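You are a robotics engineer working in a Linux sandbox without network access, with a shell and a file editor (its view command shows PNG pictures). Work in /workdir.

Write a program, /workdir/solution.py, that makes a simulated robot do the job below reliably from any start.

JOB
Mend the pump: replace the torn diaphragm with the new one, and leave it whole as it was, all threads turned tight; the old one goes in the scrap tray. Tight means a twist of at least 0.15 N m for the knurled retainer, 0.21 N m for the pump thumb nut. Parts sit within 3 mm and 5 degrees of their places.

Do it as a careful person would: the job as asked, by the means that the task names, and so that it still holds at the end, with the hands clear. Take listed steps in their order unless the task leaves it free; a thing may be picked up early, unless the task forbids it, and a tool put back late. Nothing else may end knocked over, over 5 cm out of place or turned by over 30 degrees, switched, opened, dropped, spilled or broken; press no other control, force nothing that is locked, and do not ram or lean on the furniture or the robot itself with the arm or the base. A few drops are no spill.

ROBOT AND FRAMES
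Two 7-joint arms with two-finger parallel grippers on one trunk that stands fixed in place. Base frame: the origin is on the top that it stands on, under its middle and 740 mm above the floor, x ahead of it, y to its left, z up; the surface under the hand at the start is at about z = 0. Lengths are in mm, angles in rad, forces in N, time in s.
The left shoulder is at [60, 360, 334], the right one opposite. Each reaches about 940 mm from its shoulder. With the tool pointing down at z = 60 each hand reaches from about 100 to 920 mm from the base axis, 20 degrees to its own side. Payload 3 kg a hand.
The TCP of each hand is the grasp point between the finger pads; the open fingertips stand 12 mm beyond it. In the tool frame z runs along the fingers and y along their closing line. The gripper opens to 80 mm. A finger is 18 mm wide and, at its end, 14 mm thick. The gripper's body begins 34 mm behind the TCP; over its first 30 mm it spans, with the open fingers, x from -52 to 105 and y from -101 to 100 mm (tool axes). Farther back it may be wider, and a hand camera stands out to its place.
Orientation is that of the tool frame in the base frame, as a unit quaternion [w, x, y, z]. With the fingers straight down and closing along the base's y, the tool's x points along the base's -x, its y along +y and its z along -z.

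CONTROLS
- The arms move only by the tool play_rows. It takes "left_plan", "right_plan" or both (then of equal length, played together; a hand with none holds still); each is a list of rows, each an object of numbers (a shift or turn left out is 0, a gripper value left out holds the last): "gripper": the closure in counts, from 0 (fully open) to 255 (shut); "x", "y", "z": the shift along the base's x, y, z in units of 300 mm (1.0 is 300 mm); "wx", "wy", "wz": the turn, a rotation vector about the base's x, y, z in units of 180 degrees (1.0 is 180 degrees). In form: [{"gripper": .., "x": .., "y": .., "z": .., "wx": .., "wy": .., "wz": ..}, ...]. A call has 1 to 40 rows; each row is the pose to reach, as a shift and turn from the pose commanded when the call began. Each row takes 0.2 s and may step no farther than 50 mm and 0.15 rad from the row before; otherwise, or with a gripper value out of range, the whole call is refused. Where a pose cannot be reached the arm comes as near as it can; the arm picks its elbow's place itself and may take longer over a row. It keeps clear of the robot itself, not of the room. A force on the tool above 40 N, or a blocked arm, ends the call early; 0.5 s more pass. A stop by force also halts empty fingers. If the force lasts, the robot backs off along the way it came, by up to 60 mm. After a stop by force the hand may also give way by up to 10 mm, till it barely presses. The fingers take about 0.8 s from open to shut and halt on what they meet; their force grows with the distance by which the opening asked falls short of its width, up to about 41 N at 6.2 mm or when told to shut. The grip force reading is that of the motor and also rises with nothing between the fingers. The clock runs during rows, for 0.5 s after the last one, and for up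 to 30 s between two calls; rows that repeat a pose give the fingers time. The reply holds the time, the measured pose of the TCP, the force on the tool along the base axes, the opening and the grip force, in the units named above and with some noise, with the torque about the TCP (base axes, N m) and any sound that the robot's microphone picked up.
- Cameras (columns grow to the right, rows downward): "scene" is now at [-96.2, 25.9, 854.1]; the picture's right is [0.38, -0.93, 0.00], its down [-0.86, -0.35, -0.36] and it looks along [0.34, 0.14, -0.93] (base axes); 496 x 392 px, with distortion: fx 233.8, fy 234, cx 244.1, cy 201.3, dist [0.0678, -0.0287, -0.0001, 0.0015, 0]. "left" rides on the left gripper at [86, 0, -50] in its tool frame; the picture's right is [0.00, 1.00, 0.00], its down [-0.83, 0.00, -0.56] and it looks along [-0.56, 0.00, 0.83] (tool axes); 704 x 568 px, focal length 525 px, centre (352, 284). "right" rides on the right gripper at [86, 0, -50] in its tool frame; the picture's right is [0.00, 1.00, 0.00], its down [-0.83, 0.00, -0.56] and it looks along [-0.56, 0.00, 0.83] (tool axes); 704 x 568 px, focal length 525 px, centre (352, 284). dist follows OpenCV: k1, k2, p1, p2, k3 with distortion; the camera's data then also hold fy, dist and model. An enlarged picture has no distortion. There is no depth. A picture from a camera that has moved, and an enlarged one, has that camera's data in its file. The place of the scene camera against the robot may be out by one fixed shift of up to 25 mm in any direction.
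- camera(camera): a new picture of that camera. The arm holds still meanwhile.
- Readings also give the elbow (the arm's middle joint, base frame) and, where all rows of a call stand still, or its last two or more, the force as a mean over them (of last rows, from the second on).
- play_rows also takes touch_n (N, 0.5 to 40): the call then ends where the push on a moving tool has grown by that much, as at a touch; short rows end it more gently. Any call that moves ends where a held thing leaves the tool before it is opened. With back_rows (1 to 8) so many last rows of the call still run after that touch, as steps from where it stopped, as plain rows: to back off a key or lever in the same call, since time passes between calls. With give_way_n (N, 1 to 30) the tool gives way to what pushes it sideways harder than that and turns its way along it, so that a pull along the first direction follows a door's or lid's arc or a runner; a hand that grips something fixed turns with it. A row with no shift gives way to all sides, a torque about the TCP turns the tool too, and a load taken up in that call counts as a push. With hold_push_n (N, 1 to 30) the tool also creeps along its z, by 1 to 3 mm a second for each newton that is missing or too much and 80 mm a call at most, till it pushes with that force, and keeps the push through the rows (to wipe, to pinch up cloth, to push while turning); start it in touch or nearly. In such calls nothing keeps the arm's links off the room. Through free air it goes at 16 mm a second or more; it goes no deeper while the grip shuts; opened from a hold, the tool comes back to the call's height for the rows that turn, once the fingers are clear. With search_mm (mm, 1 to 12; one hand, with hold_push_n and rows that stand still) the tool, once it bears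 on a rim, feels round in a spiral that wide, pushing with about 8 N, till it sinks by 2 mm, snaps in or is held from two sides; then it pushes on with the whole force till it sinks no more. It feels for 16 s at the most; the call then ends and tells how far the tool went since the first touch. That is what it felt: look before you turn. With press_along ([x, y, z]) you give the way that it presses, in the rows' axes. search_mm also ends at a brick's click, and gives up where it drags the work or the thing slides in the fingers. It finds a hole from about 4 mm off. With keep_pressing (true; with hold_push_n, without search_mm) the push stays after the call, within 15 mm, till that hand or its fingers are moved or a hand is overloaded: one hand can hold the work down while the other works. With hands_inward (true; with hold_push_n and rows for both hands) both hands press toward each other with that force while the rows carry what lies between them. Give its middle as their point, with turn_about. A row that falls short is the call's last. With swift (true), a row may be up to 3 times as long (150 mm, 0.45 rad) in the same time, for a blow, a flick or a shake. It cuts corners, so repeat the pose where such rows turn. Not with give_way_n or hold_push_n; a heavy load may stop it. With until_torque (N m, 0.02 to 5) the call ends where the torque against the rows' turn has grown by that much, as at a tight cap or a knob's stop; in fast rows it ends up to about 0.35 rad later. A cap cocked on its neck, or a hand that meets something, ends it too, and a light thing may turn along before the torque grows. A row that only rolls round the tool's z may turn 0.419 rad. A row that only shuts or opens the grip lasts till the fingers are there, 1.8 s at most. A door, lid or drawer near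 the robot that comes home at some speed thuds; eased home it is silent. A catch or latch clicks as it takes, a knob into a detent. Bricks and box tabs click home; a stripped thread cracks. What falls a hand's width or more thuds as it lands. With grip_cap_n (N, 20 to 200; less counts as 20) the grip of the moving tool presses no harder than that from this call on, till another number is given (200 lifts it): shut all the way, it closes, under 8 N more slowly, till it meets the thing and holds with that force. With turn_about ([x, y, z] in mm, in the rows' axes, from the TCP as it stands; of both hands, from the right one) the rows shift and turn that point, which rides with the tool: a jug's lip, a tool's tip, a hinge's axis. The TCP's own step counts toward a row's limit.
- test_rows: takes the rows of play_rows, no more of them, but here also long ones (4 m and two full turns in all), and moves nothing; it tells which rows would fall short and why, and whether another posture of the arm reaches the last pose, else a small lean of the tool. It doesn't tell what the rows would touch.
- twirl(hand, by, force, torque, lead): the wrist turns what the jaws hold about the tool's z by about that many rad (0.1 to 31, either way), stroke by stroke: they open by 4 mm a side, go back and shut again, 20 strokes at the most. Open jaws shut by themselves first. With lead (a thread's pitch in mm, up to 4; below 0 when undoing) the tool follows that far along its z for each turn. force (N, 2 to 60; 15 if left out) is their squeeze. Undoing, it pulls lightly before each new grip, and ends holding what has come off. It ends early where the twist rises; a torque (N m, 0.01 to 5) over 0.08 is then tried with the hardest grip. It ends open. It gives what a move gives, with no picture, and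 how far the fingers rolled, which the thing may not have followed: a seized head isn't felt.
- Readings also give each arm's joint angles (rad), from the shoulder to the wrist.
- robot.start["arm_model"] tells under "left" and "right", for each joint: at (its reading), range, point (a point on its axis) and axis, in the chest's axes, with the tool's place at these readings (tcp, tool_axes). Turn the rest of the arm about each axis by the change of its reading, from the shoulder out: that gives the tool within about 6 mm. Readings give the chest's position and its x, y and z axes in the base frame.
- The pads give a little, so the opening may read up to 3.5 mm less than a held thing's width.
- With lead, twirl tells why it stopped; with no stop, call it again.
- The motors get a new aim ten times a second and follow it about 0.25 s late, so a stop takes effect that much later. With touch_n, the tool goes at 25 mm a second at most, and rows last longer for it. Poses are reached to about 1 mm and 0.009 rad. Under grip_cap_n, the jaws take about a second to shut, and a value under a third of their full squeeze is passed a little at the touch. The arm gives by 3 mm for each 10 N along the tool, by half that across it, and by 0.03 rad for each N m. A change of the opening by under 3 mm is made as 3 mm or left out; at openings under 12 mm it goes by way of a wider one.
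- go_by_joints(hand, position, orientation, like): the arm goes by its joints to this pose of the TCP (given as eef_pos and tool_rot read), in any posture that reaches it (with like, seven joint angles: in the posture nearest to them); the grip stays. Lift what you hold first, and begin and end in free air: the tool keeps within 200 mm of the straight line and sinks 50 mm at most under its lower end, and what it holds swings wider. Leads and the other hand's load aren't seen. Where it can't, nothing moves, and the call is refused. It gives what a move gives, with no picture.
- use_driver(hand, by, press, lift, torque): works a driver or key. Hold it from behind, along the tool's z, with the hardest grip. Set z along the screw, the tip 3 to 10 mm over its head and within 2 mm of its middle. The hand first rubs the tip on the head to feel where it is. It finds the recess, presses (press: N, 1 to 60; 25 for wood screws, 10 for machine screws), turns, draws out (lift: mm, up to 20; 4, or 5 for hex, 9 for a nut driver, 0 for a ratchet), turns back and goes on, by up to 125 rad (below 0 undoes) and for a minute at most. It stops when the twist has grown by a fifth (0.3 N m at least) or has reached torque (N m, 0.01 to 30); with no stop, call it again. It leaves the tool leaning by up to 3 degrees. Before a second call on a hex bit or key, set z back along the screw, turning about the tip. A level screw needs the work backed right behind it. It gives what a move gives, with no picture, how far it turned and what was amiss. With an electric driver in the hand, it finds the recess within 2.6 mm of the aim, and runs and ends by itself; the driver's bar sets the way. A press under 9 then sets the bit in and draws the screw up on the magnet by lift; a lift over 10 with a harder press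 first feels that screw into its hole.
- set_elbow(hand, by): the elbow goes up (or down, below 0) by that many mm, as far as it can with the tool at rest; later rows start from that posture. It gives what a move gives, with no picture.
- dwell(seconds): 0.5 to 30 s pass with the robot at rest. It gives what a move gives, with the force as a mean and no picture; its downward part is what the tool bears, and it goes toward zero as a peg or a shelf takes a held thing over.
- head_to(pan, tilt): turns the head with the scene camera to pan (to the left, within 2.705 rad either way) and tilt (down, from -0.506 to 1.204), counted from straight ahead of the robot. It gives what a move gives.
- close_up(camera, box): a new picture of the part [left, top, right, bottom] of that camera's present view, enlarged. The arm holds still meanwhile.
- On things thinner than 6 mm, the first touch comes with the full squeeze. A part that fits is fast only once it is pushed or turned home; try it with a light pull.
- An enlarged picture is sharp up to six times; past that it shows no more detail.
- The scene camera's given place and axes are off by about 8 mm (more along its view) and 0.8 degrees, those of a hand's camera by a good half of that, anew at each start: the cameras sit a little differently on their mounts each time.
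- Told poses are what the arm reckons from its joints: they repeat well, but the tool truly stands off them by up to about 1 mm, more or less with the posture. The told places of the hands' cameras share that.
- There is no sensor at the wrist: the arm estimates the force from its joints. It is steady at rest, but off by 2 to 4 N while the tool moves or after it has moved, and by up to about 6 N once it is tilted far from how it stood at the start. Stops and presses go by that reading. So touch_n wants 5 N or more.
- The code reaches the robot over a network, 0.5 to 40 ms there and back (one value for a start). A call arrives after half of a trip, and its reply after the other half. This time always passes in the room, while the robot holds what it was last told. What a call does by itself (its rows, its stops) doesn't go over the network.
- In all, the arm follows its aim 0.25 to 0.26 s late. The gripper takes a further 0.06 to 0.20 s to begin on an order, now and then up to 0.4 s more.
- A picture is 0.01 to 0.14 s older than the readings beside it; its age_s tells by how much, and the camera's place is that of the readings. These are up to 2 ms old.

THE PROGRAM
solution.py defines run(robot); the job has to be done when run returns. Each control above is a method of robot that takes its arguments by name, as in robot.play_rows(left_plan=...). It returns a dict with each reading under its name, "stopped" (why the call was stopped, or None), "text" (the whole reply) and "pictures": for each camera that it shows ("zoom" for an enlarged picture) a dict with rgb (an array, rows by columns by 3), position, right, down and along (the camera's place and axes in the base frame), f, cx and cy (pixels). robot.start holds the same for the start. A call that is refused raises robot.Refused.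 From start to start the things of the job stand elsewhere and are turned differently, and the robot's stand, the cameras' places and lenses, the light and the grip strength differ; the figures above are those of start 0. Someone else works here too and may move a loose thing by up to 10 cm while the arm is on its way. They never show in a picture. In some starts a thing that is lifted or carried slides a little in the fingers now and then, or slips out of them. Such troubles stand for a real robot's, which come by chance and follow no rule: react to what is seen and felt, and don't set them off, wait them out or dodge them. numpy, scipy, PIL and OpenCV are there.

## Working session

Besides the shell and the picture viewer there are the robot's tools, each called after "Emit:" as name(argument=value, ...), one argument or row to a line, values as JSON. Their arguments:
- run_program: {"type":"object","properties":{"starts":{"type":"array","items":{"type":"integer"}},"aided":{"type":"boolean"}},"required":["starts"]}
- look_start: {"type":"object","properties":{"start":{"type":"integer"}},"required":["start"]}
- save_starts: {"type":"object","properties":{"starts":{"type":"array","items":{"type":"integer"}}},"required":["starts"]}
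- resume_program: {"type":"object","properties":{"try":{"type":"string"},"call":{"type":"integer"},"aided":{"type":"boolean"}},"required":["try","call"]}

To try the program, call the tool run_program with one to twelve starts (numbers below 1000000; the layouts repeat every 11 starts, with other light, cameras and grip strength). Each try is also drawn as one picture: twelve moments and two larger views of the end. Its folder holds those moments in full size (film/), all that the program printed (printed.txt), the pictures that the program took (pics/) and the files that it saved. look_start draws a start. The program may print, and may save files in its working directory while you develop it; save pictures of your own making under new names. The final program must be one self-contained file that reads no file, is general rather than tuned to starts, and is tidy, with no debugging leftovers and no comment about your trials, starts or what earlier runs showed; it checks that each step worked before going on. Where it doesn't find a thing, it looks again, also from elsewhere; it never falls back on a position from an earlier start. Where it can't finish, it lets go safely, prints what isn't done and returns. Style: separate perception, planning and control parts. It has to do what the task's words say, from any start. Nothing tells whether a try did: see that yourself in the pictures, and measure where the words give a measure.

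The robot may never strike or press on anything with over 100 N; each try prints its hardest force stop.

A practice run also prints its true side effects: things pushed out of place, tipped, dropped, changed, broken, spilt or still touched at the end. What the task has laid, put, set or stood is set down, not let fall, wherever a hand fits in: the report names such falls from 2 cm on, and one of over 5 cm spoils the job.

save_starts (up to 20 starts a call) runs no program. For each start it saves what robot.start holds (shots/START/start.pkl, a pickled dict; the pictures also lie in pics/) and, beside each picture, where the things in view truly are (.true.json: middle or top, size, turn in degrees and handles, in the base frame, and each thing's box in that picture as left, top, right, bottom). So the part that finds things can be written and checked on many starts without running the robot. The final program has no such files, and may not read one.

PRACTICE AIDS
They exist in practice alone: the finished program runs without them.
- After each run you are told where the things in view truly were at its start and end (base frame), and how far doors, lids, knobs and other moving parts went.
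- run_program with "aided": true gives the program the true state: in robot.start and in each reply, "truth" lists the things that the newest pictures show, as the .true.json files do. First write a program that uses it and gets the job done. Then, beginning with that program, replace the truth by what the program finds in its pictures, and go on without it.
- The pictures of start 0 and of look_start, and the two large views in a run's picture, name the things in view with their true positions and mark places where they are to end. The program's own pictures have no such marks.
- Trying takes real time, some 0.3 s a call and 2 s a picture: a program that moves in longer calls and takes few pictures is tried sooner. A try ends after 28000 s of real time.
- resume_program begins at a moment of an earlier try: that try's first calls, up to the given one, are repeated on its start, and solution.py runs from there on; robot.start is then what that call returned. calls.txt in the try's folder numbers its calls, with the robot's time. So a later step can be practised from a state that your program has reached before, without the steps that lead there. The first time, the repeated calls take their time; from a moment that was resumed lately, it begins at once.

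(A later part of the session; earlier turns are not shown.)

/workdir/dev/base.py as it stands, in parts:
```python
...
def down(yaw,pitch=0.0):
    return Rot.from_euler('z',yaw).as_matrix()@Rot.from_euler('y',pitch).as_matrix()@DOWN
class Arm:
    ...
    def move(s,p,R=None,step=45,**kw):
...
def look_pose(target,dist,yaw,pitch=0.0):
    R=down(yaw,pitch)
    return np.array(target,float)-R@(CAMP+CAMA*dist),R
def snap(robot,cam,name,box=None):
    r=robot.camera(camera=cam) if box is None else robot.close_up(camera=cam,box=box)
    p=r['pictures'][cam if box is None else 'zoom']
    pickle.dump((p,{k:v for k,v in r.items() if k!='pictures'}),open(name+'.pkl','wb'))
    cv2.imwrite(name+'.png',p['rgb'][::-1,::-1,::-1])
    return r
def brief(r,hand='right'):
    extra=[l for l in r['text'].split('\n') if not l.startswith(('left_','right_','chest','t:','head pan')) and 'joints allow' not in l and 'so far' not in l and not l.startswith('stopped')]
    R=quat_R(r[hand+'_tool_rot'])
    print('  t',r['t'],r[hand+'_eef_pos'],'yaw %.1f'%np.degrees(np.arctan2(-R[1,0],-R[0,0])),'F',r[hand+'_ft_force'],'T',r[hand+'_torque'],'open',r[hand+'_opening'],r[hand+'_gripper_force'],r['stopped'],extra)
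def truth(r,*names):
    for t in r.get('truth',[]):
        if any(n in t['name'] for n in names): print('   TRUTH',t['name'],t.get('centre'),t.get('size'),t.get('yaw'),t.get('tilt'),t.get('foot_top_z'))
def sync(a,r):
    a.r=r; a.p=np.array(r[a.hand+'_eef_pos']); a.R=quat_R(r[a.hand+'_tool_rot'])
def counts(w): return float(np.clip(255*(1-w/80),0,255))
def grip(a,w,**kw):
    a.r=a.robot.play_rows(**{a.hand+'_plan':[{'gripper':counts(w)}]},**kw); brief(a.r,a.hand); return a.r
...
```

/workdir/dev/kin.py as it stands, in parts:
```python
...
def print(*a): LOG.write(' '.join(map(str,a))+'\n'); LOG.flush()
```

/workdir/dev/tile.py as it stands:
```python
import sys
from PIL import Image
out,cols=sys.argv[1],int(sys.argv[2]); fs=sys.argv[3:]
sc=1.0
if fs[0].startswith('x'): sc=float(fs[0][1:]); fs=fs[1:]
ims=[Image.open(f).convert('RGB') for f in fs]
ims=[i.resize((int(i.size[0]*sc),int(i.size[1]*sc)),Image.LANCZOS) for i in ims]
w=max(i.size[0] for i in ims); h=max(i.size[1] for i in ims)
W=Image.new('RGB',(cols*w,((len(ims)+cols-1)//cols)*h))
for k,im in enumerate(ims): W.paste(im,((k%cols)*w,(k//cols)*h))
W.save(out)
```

Emit:
run_program(
  starts=[8],
  aided=true,
)

```text
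start 8: the program ran to its end; ended at 41 s after 35 calls; force stops 0; side effects: none; picture: runs/011_start8/film.png
truly, at the start (base frame, mm): pump body middle [235.0, 79.0, 71.0], turned -83.0 degrees; new diaphragm middle [208.0, 511.0, 22.0], turned -66.0 degrees; chamber plate middle [229.0, 124.0, 90.0], turned -83.0 degrees; valve plate middle [229.0, 124.0, 102.0], turned -83.0 degrees; head gasket middle [229.0, 124.0, 109.0], turned -83.0 degrees; pump head middle [219.0, 122.0, 121.0], turned -83.0 degrees; pump thumb nut middle [224.0, 167.0, 139.0], turned -83.0 degrees; pump thumb nut middle [235.0, 80.0, 139.0], turned -83.0 degrees; pump leaflet middle [498.0, 214.0, 133.0], turned -78.0 degrees
truly, at the end (base frame, mm): pump body middle [276.0, 89.0, 71.0], turned -59.0 degrees; new diaphragm middle [208.0, 511.0, 22.0], turned -66.0 degrees; chamber plate middle [253.0, 128.0, 90.0], turned -59.0 degrees; valve plate middle [253.0, 128.0, 102.0], turned -59.0 degrees; head gasket middle [253.0, 128.0, 109.0], turned -59.0 degrees; pump head middle [245.0, 123.0, 121.0], turned -59.0 degrees; pump thumb nut middle [231.0, 166.0, 139.0], turned -59.0 degrees; pump thumb nut middle [276.0, 90.0, 139.0], turned -59.0 degrees; pump leaflet middle [498.0, 214.0, 133.0], turned -78.0 degrees; red hose plug middle [316.0, 692.0, 15.0], turned 0.0 degrees; red hose plug middle [354.0, 692.0, 15.0], turned -180.0 degrees; yellow hose plug middle [282.0, 692.0, 15.0], turned -178.0 degrees; blue hose plug middle [388.0, 692.0, 15.0], turned -177.0 degrees; yellow hose plug middle [244.0, 692.0, 15.0], turned -179.0 degrees; blue hose plug middle [426.0, 692.0, 15.0], turned -179.0 degrees; green hose plug middle [460.0, 692.0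, 15.0], turned -179.0 degrees
```

```bash
cd /workdir; d=$(ls -d runs/* | tail -1); echo $d; grep -v "^right_\|^chest\|^left_\|^move" $d/log.txt | cut -c1-200; python3 dev/tile.py pics/t1.png 2 $d/m0.png $d/m1.png
```

```text
runs/011_start8
  t 11.1 [244.3, -0.9, 38.3] yaw 97.0 F [0.2, 2.1, -0.6] T [-0.22, 0.03, 0.14] open 80.1 0.1 None []
   mean [0.16, 2.07, -0.57]
  t 12.8 [244.3, -0.9, 38.3] yaw 97.0 F [-1.0, 0.0, -0.7] T [-0.03, -1.04, 0.25] open 54.6 39.0 None []
  t 13.8 [244.3, -1.0, 38.4] yaw 97.0 F [-1.7, -0.3, -1.1] T [-0.11, -1.18, 0.04] open 54.6 38.8 None []
   mean [-1.11, 0.74, 0.06]
  t 15.0 [244.0, -0.8, 39.0] yaw 96.9 F [-1.6, 2.3, -8.2] T [-0.15, -1.03, -0.09] open 54.6 38.7 None []
  t 15.9 [244.3, -1.1, 39.5] yaw 97.0 F [-0.3, -1.7, -12.7] T [-0.05, -0.69, -0.11] open 54.6 39.0 None []
  t 16.9 [244.4, -0.9, 41.4] yaw 97.0 F [-0.1, 1.4, -15.0] T [-0.06, 0.71, 0.02] open 54.6 39.6 None []
  t 17.8 [244.4, -0.9, 43.7] yaw 96.9 F [-0.7, 1.6, -14.7] T [-0.04, 0.55, 0.13] open 54.6 38.6 None []
  t 18.8 [244.0, -0.4, 46.3] yaw 96.9 F [0.0, 3.6, -14.6] T [-0.13, 0.7, 0.02] open 54.6 38.4 None []
   TRUTH pump body [235.0, 81.0, 74.0] [220.0, 110.0, 142.0] -83.0 2 [0.0, 148.0]
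  t 20.2 [245.3, -7.0, 47.1] yaw 97.1 F [-1.4, 10.9, -17.0] T [-0.3, 0.06, 0.08] open 54.6 38.4 None []
  t 21.6 [246.4, -17.1, 47.2] yaw 97.1 F [-1.1, 11.9, -16.7] T [-0.19, -0.24, -0.03] open 54.6 38.3 None []
  t 22.9 [247.5, -27.0, 46.3] yaw 97.1 F [-1.4, 12.0, -16.7] T [0.02, 0.79, 0.0] open 54.6 39.2 None []
  t 24.2 [248.8, -36.4, 47.0] yaw 97.2 F [-0.3, 12.7, -16.0] T [-0.29, 0.09, 0.11] open 54.6 38.9 None []
   TRUTH pump body [239.0, 45.0, 74.0] [220.0, 110.0, 142.0] -83.0 2 [0.0, 148.0]
  t 25.7 [247.9, -34.9, 47.0] yaw 96.9 F [3.5, -10.0, -10.4] T [-0.28, 0.84, 0.26] open 54.6 39.3 None []
  t 27.0 [247.1, -24.7, 46.1] yaw 96.6 F [-1.5, -12.3, -12.0] T [-0.14, -0.88, 0.22] open 54.6 39.3 None []
  t 28.4 [245.9, -14.3, 46.6] yaw 96.6 F [1.3, -10.5, -12.9] T [-0.29, 0.45, 0.24] open 54.6 38.9 None []
  t 29.7 [244.9, -5.7, 46.2] yaw 96.6 F [-0.5, -10.6, -12.0] T [0.03, -0.2, 0.38] open 54.9 38.8 None []
   TRUTH pump body [235.0, 75.0, 73.0] [220.0, 110.0, 142.0] -83.0 1 [0.0, 146.0]
  t 31.3 [263.1, -0.4, 45.6] yaw 102.6 F [2.5, -7.0, -12.3] T [-0.33, 0.72, 0.32] open 54.6 39.0 None []
  t 33.0 [281.9, 5.1, 46.4] yaw 108.7 F [1.8, -2.6, -12.9] T [-0.46, 0.56, -0.07] open 54.9 39.1 None []
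  t 34.5 [299.2, 12.4, 46.1] yaw 114.4 F [-0.9, -6.8, -12.7] T [-0.18, -0.61, 0.42] open 54.9 38.9 None []
  t 36.1 [316.0, 20.8, 45.4] yaw 120.1 F [2.6, -1.1, -15.7] T [-0.41, 0.45, -0.02] open 54.9 38.4 None []
   TRUTH pump body [275.0, 90.0, 73.0] [220.0, 110.0, 142.0] -60.0 1 [0.0, 145.0]
  t 39.7 [316.6, 21.1, 42.0] yaw 120.3 F [0.1, 0.8, -1.4] T [-0.22, 0.09, 0.1] open 80.1 0.1 None []
```

View /workdir/pics/t1.png

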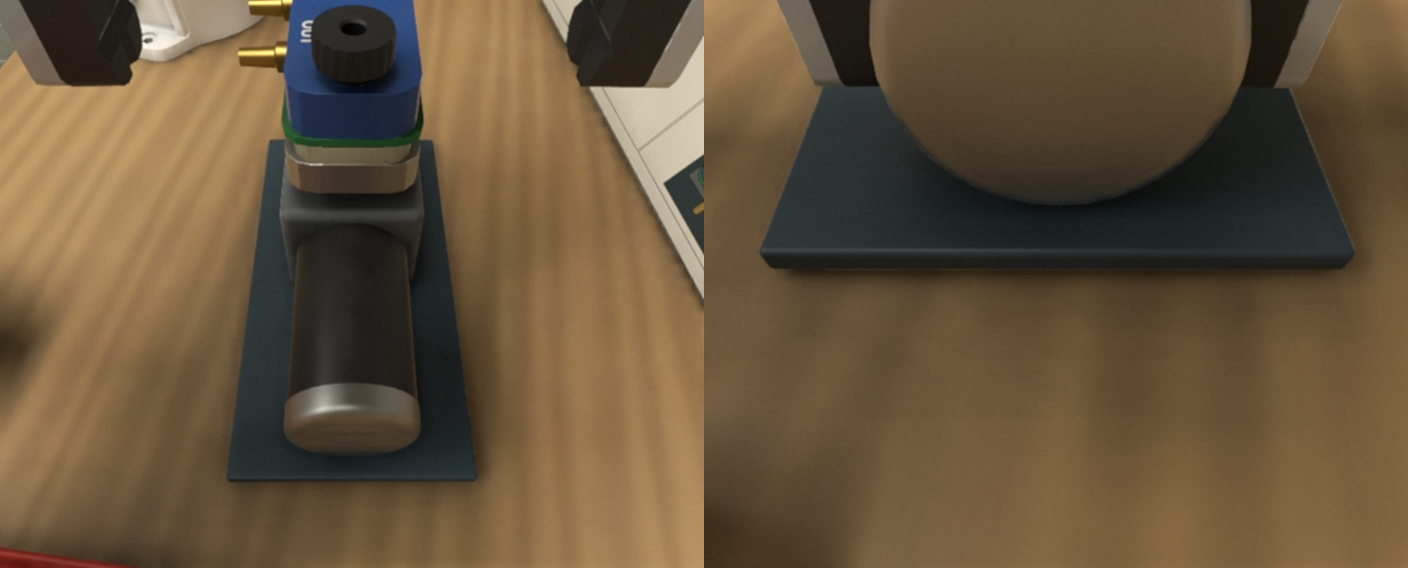

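```bash
cd /workdir
cat > dev/exp.py <<'EOF'
Z=np.array([0,0,1.])
def still(a):
    r=a.robot.dwell(seconds=0.5); brief(r,a.hand); print('   mean',r.get(a.hand+'_mean force')); return r
def RZ(t): return Rot.from_euler('z',t).as_matrix()
def play(a,way,**kw):
    rows=[]
    for dz,dyaw,w in way:
        row={'z':dz/300,'wz':dyaw/np.pi}
        if w is not None: row['gripper']=counts(w)
        rows.append(row)
    a.r=a.robot.play_rows(right_plan=rows,**kw)
    if 'commanded pose is now' in a.r['text'] or 'out of reach' in a.r['text']: sync(a,a.r)
    else: a.p=a.p+Z*way[-1][0]; a.R=RZ(way[-1][1])@a.R
    brief(a.r); return a.r
def undo(a,stroke,pitch,wopen,wshut,pull_from):
    n=int(np.ceil(stroke/0.41)); rise=pitch*stroke/2/np.pi; total=0; pulled=0
    for k in range(40):
        way=[]; z=0;y=0
        if k:
            z=-pulled
            if pulled: way.append((z,0,None))
            way.append((z,0,wopen))
            way+=[(z,-stroke*i/n,None) for i in range(1,n+1)]; y=-stroke
            way.append((z,y,None))
        way.append((z,y,wshut))
        way+=[(z+rise*i/n,y+stroke*i/n,None) for i in range(1,n+1)]
        total+=stroke; pulled=3.0 if total>pull_from else 0
        if pulled: way.append((z+rise+pulled,y+stroke,None))
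        r=play(a,way)
        lag=a.p[2]-r['right_eef_pos'][2]
        print('turns %.2f lag %.2f'%(total/2/np.pi,lag))
        if r['stopped']: return False
        if pulled and lag<1.5: return True
def views(a,c,yaw,name,z):
    a.move(c+Z*(z+85),down(yaw)); truth(snap(a.robot,'right',name+'_h'),'nut','plate','gask','head','diaph','retain')
    p,R=look_pose(c+Z*z,190,yaw,0.595); a.move(p,R); snap(a.robot,'right',name+'_t',[146,118,558,450])
    a.move(c+Z*(z+85),down(yaw))
def park(a,spot,z,yaw,w):
    a.move([*a.p[:2],200],step=15); brief(a.r)
    a.move([*spot,200],down(yaw)); a.move([*spot,z+15]); a.move([*spot,z],step=4); brief(a.r); grip(a,w); a.move([*spot,z+80])
    snap(a.robot,'right','park%d_%d'%tuple(spot)); a.move([*spot,230])
EOF
cat dev/base.py dev/kin.py dev/exp.py > solution.py; cat >> solution.py <<'EOF'
import time
def run(robot):
    t0=time.time()
    a=Arm(robot,'right'); b=Arm(robot,'left')
    b.move([330,600,400],down(0.6))
    c=np.array([229.4,123.6,0]); th=np.radians(-83)
    u=np.array([np.cos(th),np.sin(th),0]); yaw=th+np.pi
    a.move(c+Z*330,down(yaw))
    for k,dy in enumerate((-1.2,1.2)):
        a.move(c+Z*230,down(yaw+dy)); snap(robot,'right','cal%d'%k)
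    views(a,c,yaw,'full',140)
    for k,s in enumerate((1,-1)):
        n=c+u*44*s
        a.move(n+Z*200,down(yaw-1.57)); grip(a,42); a.move(n+Z*146,step=15); brief(a.r)
        undo(a,np.pi,1.25,37,20,5*6.28)
        print('time',time.time()-t0)
        a.move(a.p+Z*12,step=4); truth(snap(robot,'right','nut%d_up'%k),'nut')
        park(a,(330+60*k,-190),15,yaw,50)
    views(a,c,yaw,'head',131)
    grip(a,70); a.move(c+Z*150); a.move(c+Z*126,step=8); brief(a.r); grip(a,0); snap(robot,'right','head_grip')
    a.move(c+Z*160,step=5); brief(a.r); truth(snap(robot,'right','head_up'),'head','gask')
    park(a,(450,-130),15,yaw,70)
    views(a,c,yaw,'gasket',111)
    print('time',time.time()-t0)
EOF
```

```text
(no output)
```

Emit:
run_program(
  starts=[8],
  aided=true,
)

```text
start 8: the program ran to its end; ended at 209 s after 87 calls; force stops 1, the hardest at 40 N; side effects: none; picture: runs/012_start8/film.png
truly, at the start (base frame, mm): pump body middle [235.0, 79.0, 71.0], turned -83.0 degrees; new diaphragm middle [208.0, 511.0, 22.0], turned -66.0 degrees; chamber plate middle [229.0, 124.0, 90.0], turned -83.0 degrees; valve plate middle [229.0, 124.0, 102.0], turned -83.0 degrees; head gasket middle [229.0, 124.0, 109.0], turned -83.0 degrees; pump head middle [219.0, 122.0, 121.0], turned -83.0 degrees; pump thumb nut middle [224.0, 167.0, 139.0], turned -83.0 degrees; pump thumb nut middle [235.0, 80.0, 139.0], turned -83.0 degrees; pump leaflet middle [498.0, 214.0, 133.0], turned -78.0 degrees
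truly, at the end (base frame, mm): pump body middle [235.0, 78.0, 71.0], turned -83.0 degrees; new diaphragm middle [208.0, 511.0, 22.0], turned -66.0 degrees; chamber plate middle [229.0, 123.0, 90.0], turned -83.0 degrees; valve plate middle [229.0, 123.0, 103.0], turned -83.0 degrees; head gasket middle [229.0, 123.0, 109.0], turned -83.0 degrees; pump scrap top [127.0, -140.0, 4.0], turned -90.0 degrees; pump leaflet middle [498.0, 214.0, 133.0], turned -78.0 degrees; scrap tray middle [127.0, -140.0, 18.0], turned -90.0 degrees; red hose plug middle [316.0, 692.0, 15.0], turned 0.0 degrees; red hose plug middle [354.0, 692.0, 15.0], turned -180.0 degrees; yellow hose plug middle [282.0, 692.0, 15.0], turned -178.0 degrees; blue hose plug middle [388.0, 692.0, 15.0], turned -177.0 degrees; yellow hose plug middle [244.0, 692.0, 15.0], turned -179.0 degrees; blue hose plug middle [426.0, 692.0, 15.0], turned -179.0 degrees; green hose plug middle [460.0, 692.0, 15.0], turned -179.0 degrees; green hose plug middle [498.0, 692.0, 15.0], turned 0.0 degrees
```

```bash
cd /workdir; d=$(ls -d runs/* | tail -1); echo $d; grep -v "^right_\|^chest\|^left_\|^move" $d/log.txt | cut -c1-150; tail -1 $d/calls.txt
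```

```text
runs/012_start8
   TRUTH new diaphragm [208.0, 511.0, 22.0] [52.0, 52.0, 4.0] -66.0 0 [20.0, 24.0]
   TRUTH chamber plate [229.0, 124.0, 90.0] [112.0, 56.0, 16.0] -83.0 0 [82.0, 98.0]
   TRUTH valve plate [229.0, 124.0, 102.0] [112.0, 48.0, 9.0] -83.0 0 [98.0, 107.0]
   TRUTH head gasket [229.0, 124.0, 109.0] [112.0, 56.0, 4.0] -83.0 0 [107.0, 111.0]
   TRUTH pump head [219.0, 122.0, 121.0] [112.0, 70.0, 20.0] -83.0 0 [111.0, 131.0]
   TRUTH pump thumb nut [224.0, 167.0, 139.0] [29.0, 29.0, 17.0] -83.0 0 [131.0, 148.0]
   TRUTH pump thumb nut [235.0, 80.0, 139.0] [29.0, 29.0, 17.0] -83.0 0 [131.0, 148.0]
  t 21.8 [234.4, 79.3, 200.3] yaw 7.0 F [-1.3, 0.1, 1.0] T [-0.07, -0.18, 0.21] open 42.1 0.1 None []
  t 23.1 [234.5, 80.0, 146.1] yaw 7.0 F [-0.4, -0.6, -0.8] T [-0.04, -0.01, 0.16] open 42.1 0.1 None []
  t 25.7 [233.7, 80.0, 146.7] yaw -172.8 F [-2.9, 1.6, 0.6] T [-0.06, -0.04, -0.02] open 27.8 38.6 None []
turns 0.50 lag -0.07
  t 30.8 [233.7, 80.2, 147.7] yaw -173.0 F [-3.0, 0.9, 1.3] T [-0.21, -0.02, 0.04] open 27.8 31.3 None []
turns 1.00 lag -0.45
  t 36.0 [234.1, 80.0, 148.4] yaw -172.8 F [-3.1, 0.5, -1.1] T [0.04, 0.03, 0.08] open 27.8 31.5 None []
turns 1.50 lag -0.53
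  t 41.1 [234.6, 79.9, 148.9] yaw -172.8 F [-1.1, 1.8, 1.1] T [-0.43, -0.14, 0.08] open 27.8 30.8 None []
turns 2.00 lag -0.40
  t 46.1 [234.3, 80.1, 149.7] yaw -172.7 F [-3.0, 1.4, 2.8] T [-0.22, -0.08, 0.15] open 27.8 30.8 None []
turns 2.50 lag -0.57
  t 51.6 [234.2, 80.1, 149.8] yaw -172.8 F [-3.0, 0.9, -0.5] T [-0.05, 0.08, 0.07] open 27.8 31.4 None []
turns 3.00 lag -0.05
  t 56.8 [233.9, 79.8, 150.5] yaw -172.5 F [-2.8, 0.6, -0.2] T [-0.18, -0.09, 0.03] open 27.8 31.1 None []
turns 3.50 lag -0.12
  t 62.3 [233.8, 79.7, 151.2] yaw -172.5 F [-4.6, 1.8, -0.1] T [-0.28, -0.08, -0.01] open 27.8 30.9 None []
turns 4.00 lag -0.20
  t 67.5 [234.2, 79.8, 151.7] yaw -172.4 F [-3.0, 2.6, 0.4] T [-0.24, 0.0, -0.04] open 28.1 31.3 None []
turns 4.50 lag -0.07
  t 73.0 [233.7, 79.6, 152.5] yaw -172.7 F [-0.4, 7.4, -9.7] T [-0.17, 0.03, 0.08] open 28.1 31.4 None []
turns 5.00 lag 2.75
  t 78.6 [233.8, 79.7, 153.1] yaw -172.7 F [-3.1, 5.0, -6.2] T [-0.14, -0.07, 0.01] open 28.1 31.4 None []
turns 5.50 lag 2.78
  t 84.0 [234.3, 79.8, 153.6] yaw -172.9 F [0.6, 3.5, -8.4] T [-0.14, -0.12, -0.01] open 28.1 31.3 None []
turns 6.00 lag 2.90
  t 89.7 [234.7, 79.6, 157.2] yaw -172.9 F [-1.2, 0.6, -1.5] T [-0.24, -0.11, -0.01] open 28.1 31.5 None []
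turns 6.50 lag -0.07
time 309.7487442493439
   TRUTH pump thumb nut [224.0, 167.0, 139.0] [29.0, 29.0, 17.0] -83.0 0 [131.0, 148.0]
   TRUTH pump thumb nut [236.0, 79.0, 162.0] [29.0, 29.0, 17.0] 87.0 0 [153.0, 170.0]
  t 92.1 [234.4, 79.1, 200.0] yaw -172.9 F [-0.4, 1.4, -2.1] T [-0.25, -0.04, 0.16] open 28.1 31.3 None []
  t 96.8 [331.2, -189.3, 39.3] yaw 96.8 F [-1.0, -0.4, 3.0] T [-0.56, -0.09, 0.12] open 27.8 37.9 stopped in row 4 (right hand): the force on the tool
  t 98.8 [329.9, -190.4, 17.8] yaw 96.6 F [-1.9, -0.8, 14.7] T [-0.42, -0.01, 0.25] open 27.8 37.9 None []
  t 100.4 [329.7, -190.6, 17.9] yaw 96.8 F [-1.4, 1.8, 0.5] T [-0.31, -0.07, 0.19] open 49.7 0.1 None []
  t 106.6 [223.0, 167.4, 199.1] yaw 7.3 F [-1.2, 0.4, -0.4] T [-0.03, -0.28, 0.14] open 41.6 0.1 None []
  t 107.9 [223.3, 167.4, 144.7] yaw 7.3 F [-0.9, -0.6, -1.6] T [-0.15, -0.05, 0.33] open 41.6 0.0 None []
  t 110.5 [223.6, 167.2, 145.6] yaw -172.7 F [-2.1, 3.2, 0.7] T [-0.32, -0.13, -0.04] open 28.1 33.8 None []
turns 0.50 lag 1.03
  t 115.8 [223.6, 167.2, 146.0] yaw -172.8 F [-1.7, -0.1, -0.2] T [-0.17, -0.08, 0.18] open 28.3 31.8 None []
turns 1.00 lag 1.25
  t 120.8 [223.4, 167.1, 146.7] yaw -172.8 F [-2.2, 2.6, 0.5] T [-0.46, -0.01, 0.08] open 28.3 30.6 None []
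turns 1.50 lag 1.18
  t 125.8 [223.2, 166.9, 148.0] yaw -172.5 F [-0.7, -1.6, -0.6] T [-0.34, -0.14, 0.03] open 28.3 31.2 None []
turns 2.00 lag 0.50
  t 132.1 [223.4, 167.3, 149.0] yaw -172.8 F [-0.2, 0.0, 2.3] T [-0.23, 0.0, 0.03] open 28.1 38.7 None []
turns 2.50 lag 0.12
  t 137.3 [223.5, 167.3, 148.8] yaw -172.7 F [-0.6, 1.3, -1.0] T [-0.36, 0.02, 0.14] open 28.3 31.2 None []
turns 3.00 lag 0.95
  t 142.6 [223.4, 167.2, 149.9] yaw -172.5 F [-2.4, 0.8, 0.6] T [-0.31, -0.14, 0.17] open 28.3 31.2 None []
turns 3.50 lag 0.47
  t 148.0 [223.4, 167.2, 150.0] yaw -172.5 F [-0.3, -0.1, -1.3] T [-0.14, -0.01, 0.02] open 28.1 38.6 None []
turns 4.00 lag 1.00
  t 153.1 [223.6, 167.2, 150.9] yaw -172.5 F [-2.8, -1.0, 0.7] T [-0.1, -0.22, 0.08] open 28.3 31.5 None []
turns 4.50 lag 0.72
  t 158.3 [223.2, 167.1, 151.3] yaw -172.7 F [-0.5, 3.2, -9.9] T [-0.16, 0.12, 0.09] open 28.3 31.1 None []
turns 5.00 lag 3.95
  t 164.0 [223.8, 167.2, 152.6] yaw -172.9 F [0.8, 1.4, -5.3] T [-0.25, -0.18, 0.08] open 28.1 31.5 None []
turns 5.50 lag 3.28
  t 169.6 [223.7, 167.2, 155.2] yaw -172.8 F [-1.0, 0.3, 0.5] T [-0.06, -0.1, 0.12] open 28.3 31.2 None []
turns 6.00 lag 1.30
time 635.904678106308
   TRUTH pump thumb nut [224.0, 167.0, 162.0] [29.0, 29.0, 17.0] -80.0 0 [154.0, 171.0]
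   TRUTH pump thumb nut [330.0, -192.0, 9.0] [29.0, 29.0, 17.0] -5.0 0 [0.0, 17.0]
  t 171.9 [222.6, 167.1, 199.1] yaw -172.9 F [0.2, -0.5, -1.5] T [0.01, 0.17, -0.02] open 28.3 31.4 None []
  t 177.6 [389.5, -189.7, 13.9] yaw 97.2 F [-1.5, 0.7, -0.1] T [-0.21, -0.23, 0.16] open 28.3 31.4 None []
  t 178.7 [389.4, -189.7, 13.8] yaw 97.2 F [-1.6, 0.5, 0.2] T [-0.22, -0.23, 0.14] open 50.2 0.0 None []
   TRUTH new diaphragm [208.0, 511.0, 22.0] [52.0, 52.0, 4.0] -66.0 0 [20.0, 24.0]
   TRUTH chamber plate [229.0, 123.0, 90.0] [112.0, 56.0, 16.0] -83.0 0 [82.0, 98.0]
   TRUTH valve plate [229.0, 123.0, 102.0] [112.0, 48.0, 9.0] -83.0 0 [98.0, 107.0]
   TRUTH head gasket [229.0, 123.0, 109.0] [112.0, 56.0, 4.0] -83.0 0 [107.0, 111.0]
   TRUTH pump head [219.0, 122.0, 121.0] [112.0, 70.0, 20.0] -83.0 0 [111.0, 131.0]
   TRUTH pump thumb nut [389.0, -190.0, 9.0] [29.0, 29.0, 17.0] -170.0 0 [0.0, 17.0]
   TRUTH pump thumb nut [330.0, -192.0, 9.0] [29.0, 29.0, 17.0] -5.0 0 [0.0, 17.0]
  t 187.6 [229.0, 123.8, 214.6] yaw 96.9 F [-1.7, 0.7, -0.6] T [-0.26, -0.02, 0.02] open 70.2 0.1 None []
  t 189.7 [228.7, 123.4, 124.8] yaw 97.3 F [-1.0, -0.5, 0.3] T [-0.07, -0.18, 0.2] open 70.2 0.1 None []
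  t 191.4 [228.8, 123.4, 124.9] yaw 97.3 F [-1.0, -0.3, 0.6] T [-0.12, -0.19, 0.18] open 49.9 39.0 None []
  t 193.4 [228.5, 123.5, 158.5] yaw 97.3 F [-0.5, 1.3, -3.3] T [-0.2, 0.04, -0.08] open 49.9 38.9 None []
   TRUTH head gasket [229.0, 123.0, 109.0] [112.0, 56.0, 4.0] -83.0 0 [107.0, 111.0]
   TRUTH pump head [219.0, 122.0, 155.0] [112.0, 70.0, 20.0] -83.0 0 [145.0, 165.0]
  t 194.6 [229.0, 123.6, 199.1] yaw 97.3 F [-0.1, 0.5, -2.6] T [-0.15, 0.0, 0.1] open 49.9 38.7 None []
  t 199.6 [449.2, -129.2, 14.1] yaw 97.3 F [-0.7, 1.0, -3.6] T [-0.27, -0.16, 0.28] open 49.9 39.1 None []
  t 200.8 [448.7, -130.3, 14.2] yaw 97.3 F [-0.4, 1.2, -2.1] T [-0.14, -0.05, 0.31] open 69.9 0.2 None []
   TRUTH new diaphragm [208.0, 511.0, 22.0] [52.0, 52.0, 4.0] -66.0 0 [20.0, 24.0]
   TRUTH chamber plate [229.0, 123.0, 90.0] [112.0, 56.0, 16.0] -83.0 0 [82.0, 98.0]
   TRUTH valve plate [229.0, 123.0, 103.0] [112.0, 48.0, 9.0] -83.0 0 [98.0, 107.0]
   TRUTH head gasket [229.0, 123.0, 109.0] [112.0, 56.0, 4.0] -83.0 0 [107.0, 111.0]
   TRUTH pump head [439.0, -132.0, 10.0] [112.0, 70.0, 20.0] -83.0 0 [0.0, 20.0]
   TRUTH pump thumb nut [389.0, -190.0, 9.0] [29.0, 29.0, 17.0] -170.0 0 [0.0, 17.0]
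   TRUTH pump thumb nut [330.0, -192.0, 9.0] [29.0, 29.0, 17.0] -5.0 0 [0.0, 17.0]
time 738.5548391342163
87 208.5 s play_rows
```

```bash
cd /workdir; d=runs/012_start8; python3 dev/tile.py pics/t1.png 3 x0.9 $d/full_h.png $d/head_h.png $d/head_t.png $d/nut0_up.png $d/head_grip.png $d/head_up.png $d/gasket_h.png $d/gasket_t.png $d/park390_-190.png
```

```text
(no output)
```

View /workdir/pics/t1.png

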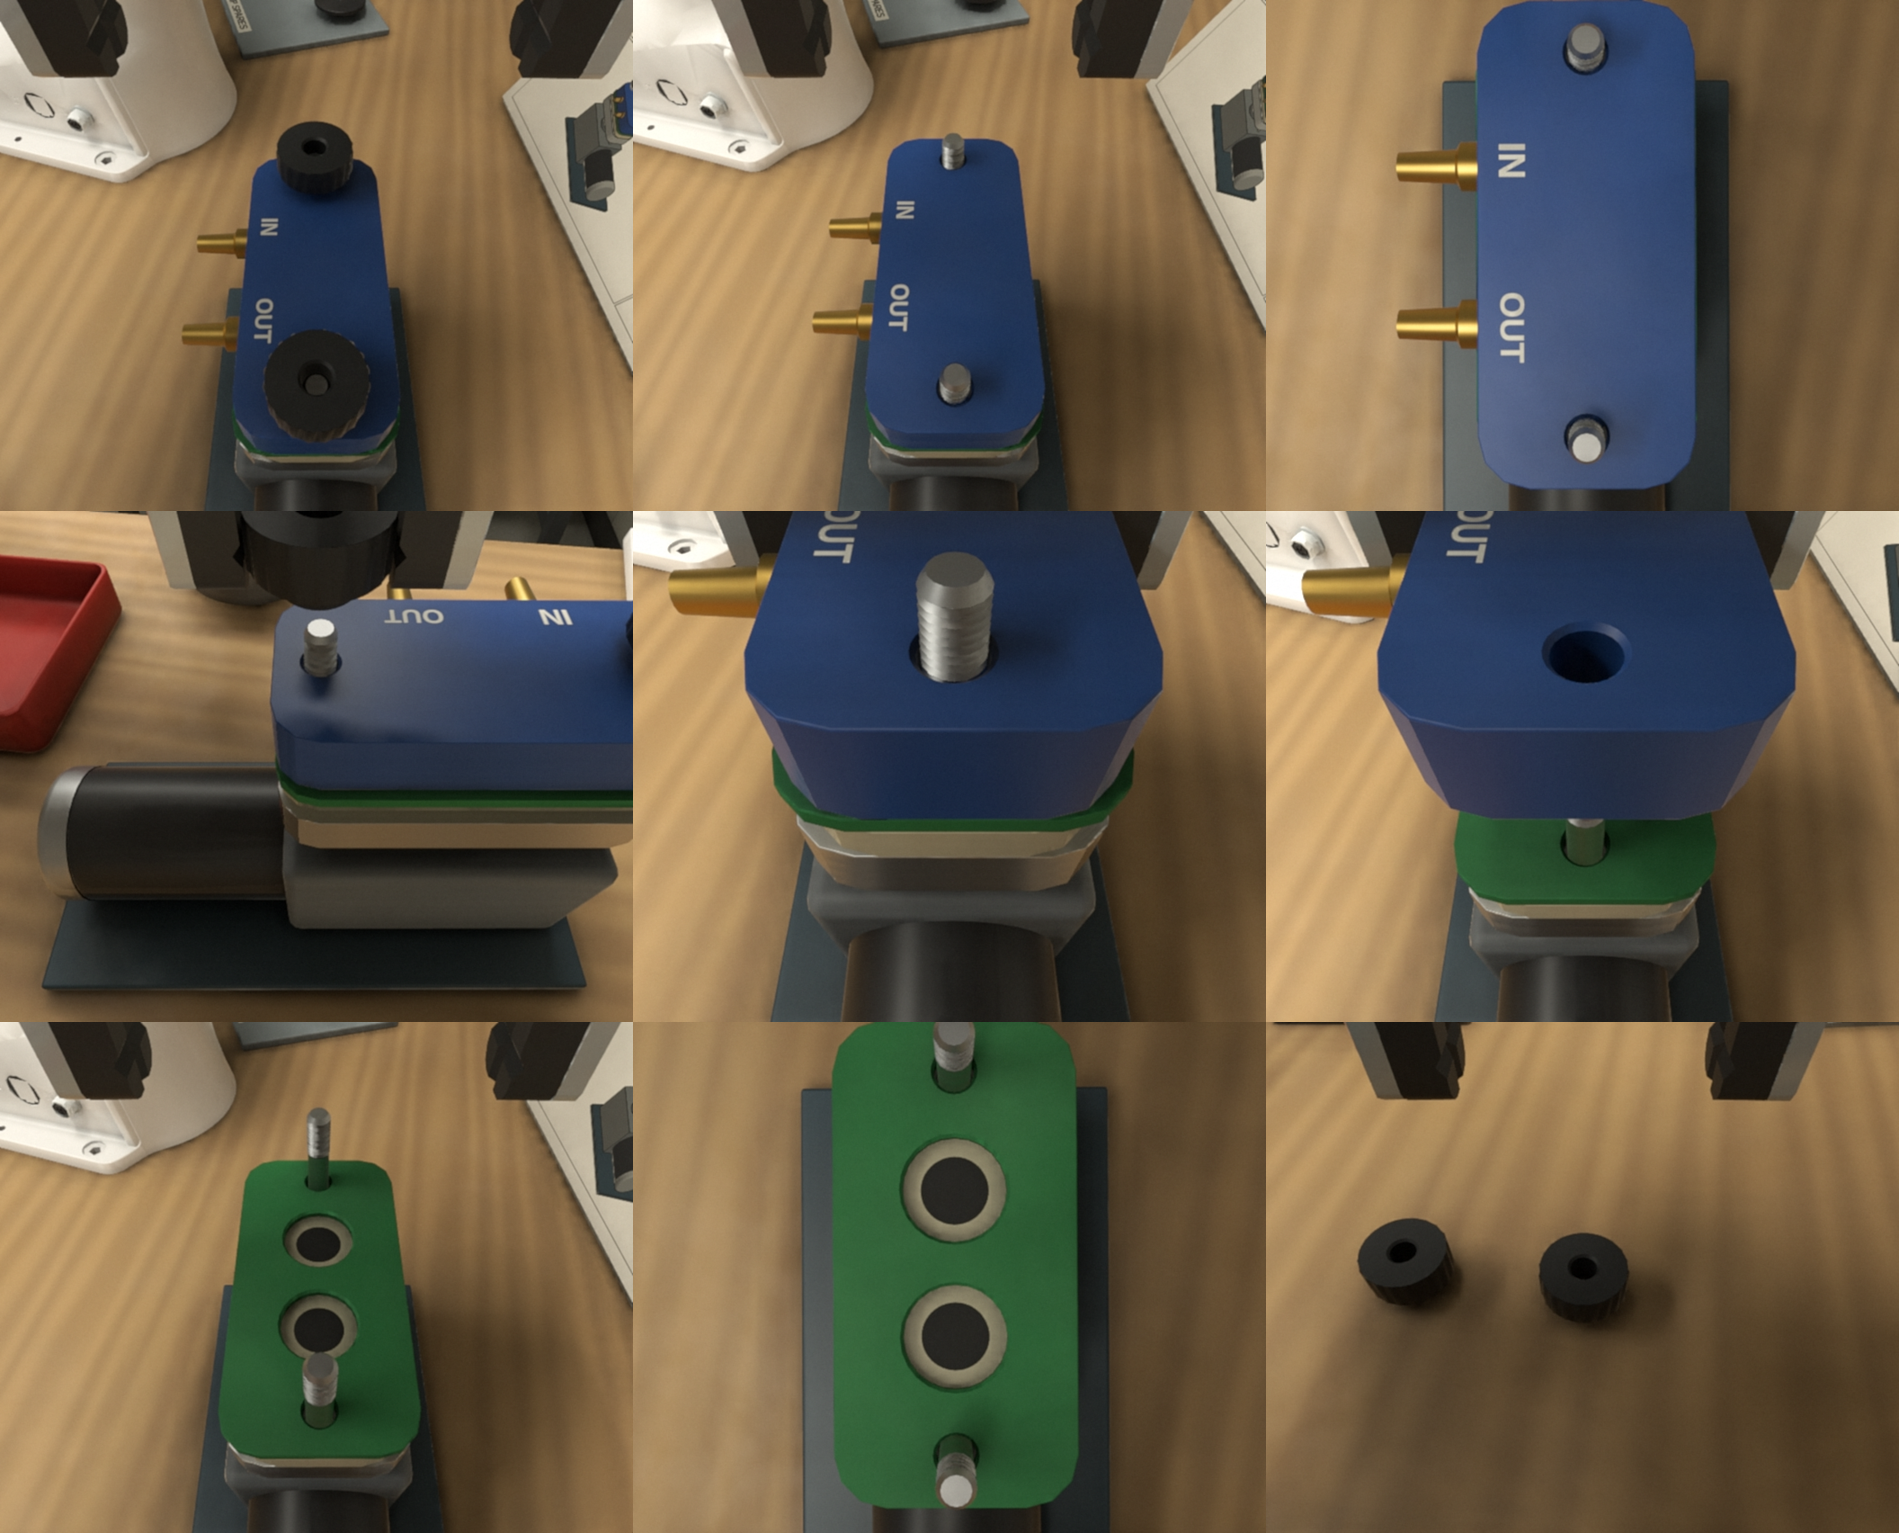

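```bash
cd /workdir
cat dev/base.py dev/kin.py dev/exp.py > solution.py; cat >> solution.py <<'EOF'
import time
def run(robot):
    t0=time.time()
    print(robot.start.keys())
    r=robot.dwell(seconds=0.5); robot.start=r
    a=Arm(robot,'right')
    c=np.array([229.2,123.2,0]); th=np.radians(-83)
    u=np.array([np.cos(th),np.sin(th),0]); yaw=th+np.pi
    for name,zg,ztop,spot,zp,nxt in (('gasket',115,107,(350,-100),13,'valve'),('valve',111.5,98,(270,-110),13.5,'chamber'),('chamber',100,82,(540,-130),18,'bare')):
        a.move(c+Z*190,down(yaw)); grip(a,72); a.move(c+Z*150); a.move(c+Z*zg,step=8); brief(a.r); grip(a,0); snap(robot,'right',name+'_grip')
        a.move(c+Z*(zg+146-ztop),step=8); brief(a.r); truth(snap(robot,'right',name+'_up'),'plate','gask')
        park(a,spot,zp,yaw,72)
        a.move(c+Z*230); views(a,c,yaw,nxt,max(ztop,100))
        print('time',time.time()-t0)
    for k,(dy,pit) in enumerate(((-1.57,-0.5),(-1.57,0))):
        p,R=look_pose(c+Z*100,210,yaw+dy,pit); a.move(p,R); r=snap(robot,'right','side%d'%k,[146,118,558,450])
    truth(r,'diaph','retain','body')
    a.move(c+Z*200,down(yaw))
EOF
```

```text
(no output)
```

Emit:
resume_program(
  try="012_start8",
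  call=87,
  aided=true,
)

```text
start 8: the program ran to its end; ended at 291 s after 72 calls; force stops 1, the hardest at 40 N; side effects: none; picture: runs/013_start8/film.png
truly, at the start (base frame, mm): pump body middle [235.0, 79.0, 71.0], turned -83.0 degrees; new diaphragm middle [208.0, 511.0, 22.0], turned -66.0 degrees; chamber plate middle [229.0, 124.0, 90.0], turned -83.0 degrees; valve plate middle [229.0, 124.0, 102.0], turned -83.0 degrees; head gasket middle [229.0, 124.0, 109.0], turned -83.0 degrees; pump head middle [219.0, 122.0, 121.0], turned -83.0 degrees; pump thumb nut middle [224.0, 167.0, 139.0], turned -83.0 degrees; pump thumb nut middle [235.0, 80.0, 139.0], turned -83.0 degrees; pump leaflet middle [498.0, 214.0, 133.0], turned -78.0 degrees
truly, at the end (base frame, mm): pump body middle [235.0, 78.0, 71.0], turned -83.0 degrees; new diaphragm middle [208.0, 511.0, 22.0], turned -66.0 degrees; chamber plate middle [540.0, -131.0, 8.0], turned -83.0 degrees; knurled retainer middle [229.0, 123.0, 88.0], turned -83.0 degrees; torn diaphragm middle [229.0, 123.0, 80.0], turned -83.0 degrees; pump leaflet middle [498.0, 214.0, 133.0], turned -78.0 degrees; red hose plug middle [316.0, 692.0, 15.0], turned 0.0 degrees; red hose plug middle [354.0, 692.0, 15.0], turned -180.0 degrees; yellow hose plug middle [282.0, 692.0, 15.0], turned -178.0 degrees; blue hose plug middle [388.0, 692.0, 15.0], turned -177.0 degrees; yellow hose plug middle [244.0, 692.0, 15.0], turned -179.0 degrees; blue hose plug middle [426.0, 692.0, 15.0], turned -179.0 degrees; green hose plug middle [460.0, 692.0, 15.0], turned -179.0 degrees; green hose plug middle [498.0, 692.0, 15.0], turned 0.0 degrees; sensor hose board middle [362.0,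 766.0, 4.0], turned -90.0 degrees; red hose middle [335.0, 784.0, 11.0]
```

```bash
cd /workdir; d=$(ls -d runs/* | tail -1); echo $d; grep -v "^right_\|^chest\|^left_\|^move\|new diaph\|nut\|pump head" $d/log.txt | cut -c1-150; tail -1 $d/calls.txt; python3 dev/tile.py pics/t1.png 3 x0.9 $d/gasket_up.png $d/valve_t.png $d/valve_up.png $d/chamber_h.png $d/chamber_t.png $d/chamber_up.png $d/bare_h.png $d/bare_t.png $d/side0.png
```

```text
runs/013_start8
dict_keys(['stopped', 'text', 't', 'left_eef_pos', 'left_tool_rot', 'left_ft_force', 'left_torque', 'left_opening', 'left_gripper_force', 'left_joint 
  t 211.6 [229.4, 122.6, 189.8] yaw 97.2 F [-1.4, 0.2, -0.2] T [-0.3, -0.16, 0.18] open 72.8 0.1 None []
  t 214.0 [229.4, 122.9, 115.0] yaw 97.2 F [0.3, 1.5, -1.6] T [-0.41, 0.06, 0.15] open 72.8 0.1 None []
  t 215.7 [229.4, 122.9, 114.9] yaw 97.2 F [0.4, 1.5, -1.6] T [-0.4, 0.06, 0.15] open 55.1 38.5 None []
  t 217.3 [228.9, 123.3, 153.3] yaw 97.2 F [-0.3, 1.0, -1.4] T [-0.27, -0.06, 0.02] open 55.1 38.8 None []
   TRUTH chamber plate [229.0, 123.0, 90.0] [112.0, 56.0, 16.0] -83.0 0 [82.0, 98.0]
   TRUTH valve plate [229.0, 123.0, 103.0] [112.0, 48.0, 9.0] -83.0 0 [98.0, 107.0]
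   TRUTH head gasket [230.0, 123.0, 148.0] [112.0, 56.0, 4.0] -83.0 1 [146.0, 151.0]
  t 218.7 [229.5, 123.6, 200.6] yaw 97.2 F [0.4, 0.6, -1.2] T [-0.16, -0.02, 0.14] open 55.1 39.4 None []
  t 223.4 [350.0, -100.0, 12.6] yaw 97.0 F [-0.5, 0.8, -2.0] T [-0.25, -0.09, 0.14] open 55.1 38.6 None []
  t 224.6 [349.9, -99.9, 12.6] yaw 97.0 F [-0.5, 0.8, -1.8] T [-0.25, -0.08, 0.15] open 72.3 0.1 None []
   TRUTH chamber plate [229.0, 123.0, 90.0] [112.0, 56.0, 16.0] -83.0 0 [82.0, 98.0]
   TRUTH valve plate [229.0, 123.0, 103.0] [112.0, 48.0, 9.0] -83.0 0 [98.0, 107.0]
   TRUTH head gasket [351.0, -100.0, 2.0] [112.0, 56.0, 4.0] -83.0 0 [0.0, 4.0]
time 53.47240996360779
  t 234.6 [229.5, 122.9, 190.0] yaw 97.0 F [0.5, -0.9, -0.2] T [0.09, 0.08, 0.3] open 72.3 0.1 None []
  t 237.1 [229.8, 123.0, 111.0] yaw 97.0 F [-0.3, -0.4, -0.9] T [0.05, 0.08, 0.23] open 72.3 0.1 None []
  t 238.8 [229.7, 123.0, 111.1] yaw 97.0 F [-0.3, -0.1, -1.0] T [0.12, 0.07, 0.15] open 47.6 39.0 None []
  t 240.6 [228.9, 122.8, 158.9] yaw 97.0 F [0.0, 0.5, -0.5] T [-0.04, 0.07, 0.01] open 47.6 38.8 None []
   TRUTH chamber plate [229.0, 123.0, 90.0] [112.0, 56.0, 16.0] -83.0 0 [82.0, 98.0]
   TRUTH valve plate [229.0, 123.0, 150.0] [112.0, 48.0, 9.0] -83.0 0 [146.0, 155.0]
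   TRUTH head gasket [351.0, -100.0, 2.0] [112.0, 56.0, 4.0] -83.0 0 [0.0, 4.0]
  t 241.8 [229.4, 123.1, 199.5] yaw 97.0 F [-0.1, 0.3, -1.9] T [-0.07, 0.11, 0.01] open 47.6 38.8 None []
  t 247.7 [270.5, -110.5, 13.5] yaw 96.9 F [0.0, 1.4, -1.8] T [-0.21, 0.06, 0.2] open 47.6 39.2 None []
  t 248.9 [270.6, -110.4, 13.3] yaw 97.0 F [0.2, 1.4, -0.8] T [-0.27, 0.01, 0.23] open 71.5 0.1 None []
   TRUTH chamber plate [229.0, 123.0, 90.0] [112.0, 56.0, 16.0] -83.0 0 [82.0, 98.0]
   TRUTH valve plate [271.0, -110.0, 5.0] [112.0, 48.0, 9.0] -83.0 0 [0.0, 9.0]
   TRUTH head gasket [351.0, -100.0, 2.0] [112.0, 56.0, 4.0] -83.0 0 [0.0, 4.0]
   TRUTH knurled retainer [229.0, 123.0, 88.0] [27.0, 27.0, 13.0] -83.0 0 [82.0, 95.0]
   TRUTH torn diaphragm [229.0, 123.0, 80.0] [52.0, 52.0, 4.0] -83.0 0 [78.0, 82.0]
  t 257.4 [225.8, 148.3, 193.9] yaw 96.7 F [0.4, 1.3, -0.7] T [-0.07, -0.16, -0.07] open 71.5 0.1 None ['right hand out of reach, approached as far as
time 99.7229335308075
  t 260.2 [230.0, 123.6, 190.2] yaw 97.3 F [0.6, 2.2, -0.7] T [-0.29, 0.02, -0.07] open 71.5 0.0 None []
  t 262.9 [229.7, 123.7, 100.1] yaw 97.3 F [-0.4, 2.4, 0.3] T [-0.38, -0.11, 0.02] open 71.5 0.0 None []
  t 264.3 [229.0, 123.3, 100.1] yaw 97.3 F [0.0, 2.4, 0.3] T [-0.42, 0.18, 0.06] open 55.9 38.9 None []
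  t 266.5 [229.4, 123.0, 163.8] yaw 97.3 F [-0.2, 2.1, -3.1] T [-0.2, -0.05, -0.1] open 55.9 39.3 None []
   TRUTH chamber plate [230.0, 123.0, 154.0] [112.0, 56.0, 16.0] -83.0 0 [145.0, 162.0]
   TRUTH valve plate [271.0, -110.0, 5.0] [112.0, 48.0, 9.0] -83.0 0 [0.0, 9.0]
   TRUTH head gasket [351.0, -100.0, 2.0] [112.0, 56.0, 4.0] -83.0 0 [0.0, 4.0]
  t 267.7 [229.4, 123.3, 199.7] yaw 97.3 F [1.4, 2.2, -3.9] T [-0.28, 0.18, -0.09] open 55.9 39.1 None []
  t 272.8 [539.7, -129.9, 18.4] yaw 97.3 F [-0.2, 0.2, -2.2] T [-0.22, -0.03, 0.14] open 55.9 39.2 None []
  t 273.9 [539.7, -129.9, 18.4] yaw 97.3 F [-0.4, -0.2, -0.1] T [-0.14, -0.08, 0.15] open 72.0 0.1 None []
   TRUTH chamber plate [540.0, -131.0, 8.0] [112.0, 56.0, 16.0] -83.0 0 [0.0, 16.0]
   TRUTH valve plate [271.0, -110.0, 5.0] [112.0, 48.0, 9.0] -83.0 0 [0.0, 9.0]
   TRUTH head gasket [351.0, -100.0, 2.0] [112.0, 56.0, 4.0] -83.0 0 [0.0, 4.0]
   TRUTH knurled retainer [229.0, 123.0, 88.0] [27.0, 27.0, 13.0] -83.0 0 [82.0, 95.0]
   TRUTH torn diaphragm [229.0, 123.0, 80.0] [52.0, 52.0, 4.0] -83.0 0 [78.0, 82.0]
  t 282.3 [225.8, 148.1, 194.0] yaw 97.2 F [0.4, 0.3, -0.9] T [-0.33, 0.0, -0.1] open 72.0 0.0 None ['right hand out of reach, approached as far as th
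time 147.82858157157898
   TRUTH pump body [235.0, 78.0, 71.0] [220.0, 110.0, 142.0] -83.0 0 [0.0, 142.0]
   TRUTH knurled retainer [229.0, 123.0, 88.0] [27.0, 27.0, 13.0] -83.0 0 [82.0, 95.0]
   TRUTH torn diaphragm [229.0, 123.0, 80.0] [52.0, 52.0, 4.0] -83.0 0 [78.0, 82.0]
159 291.0 s play_rows
```

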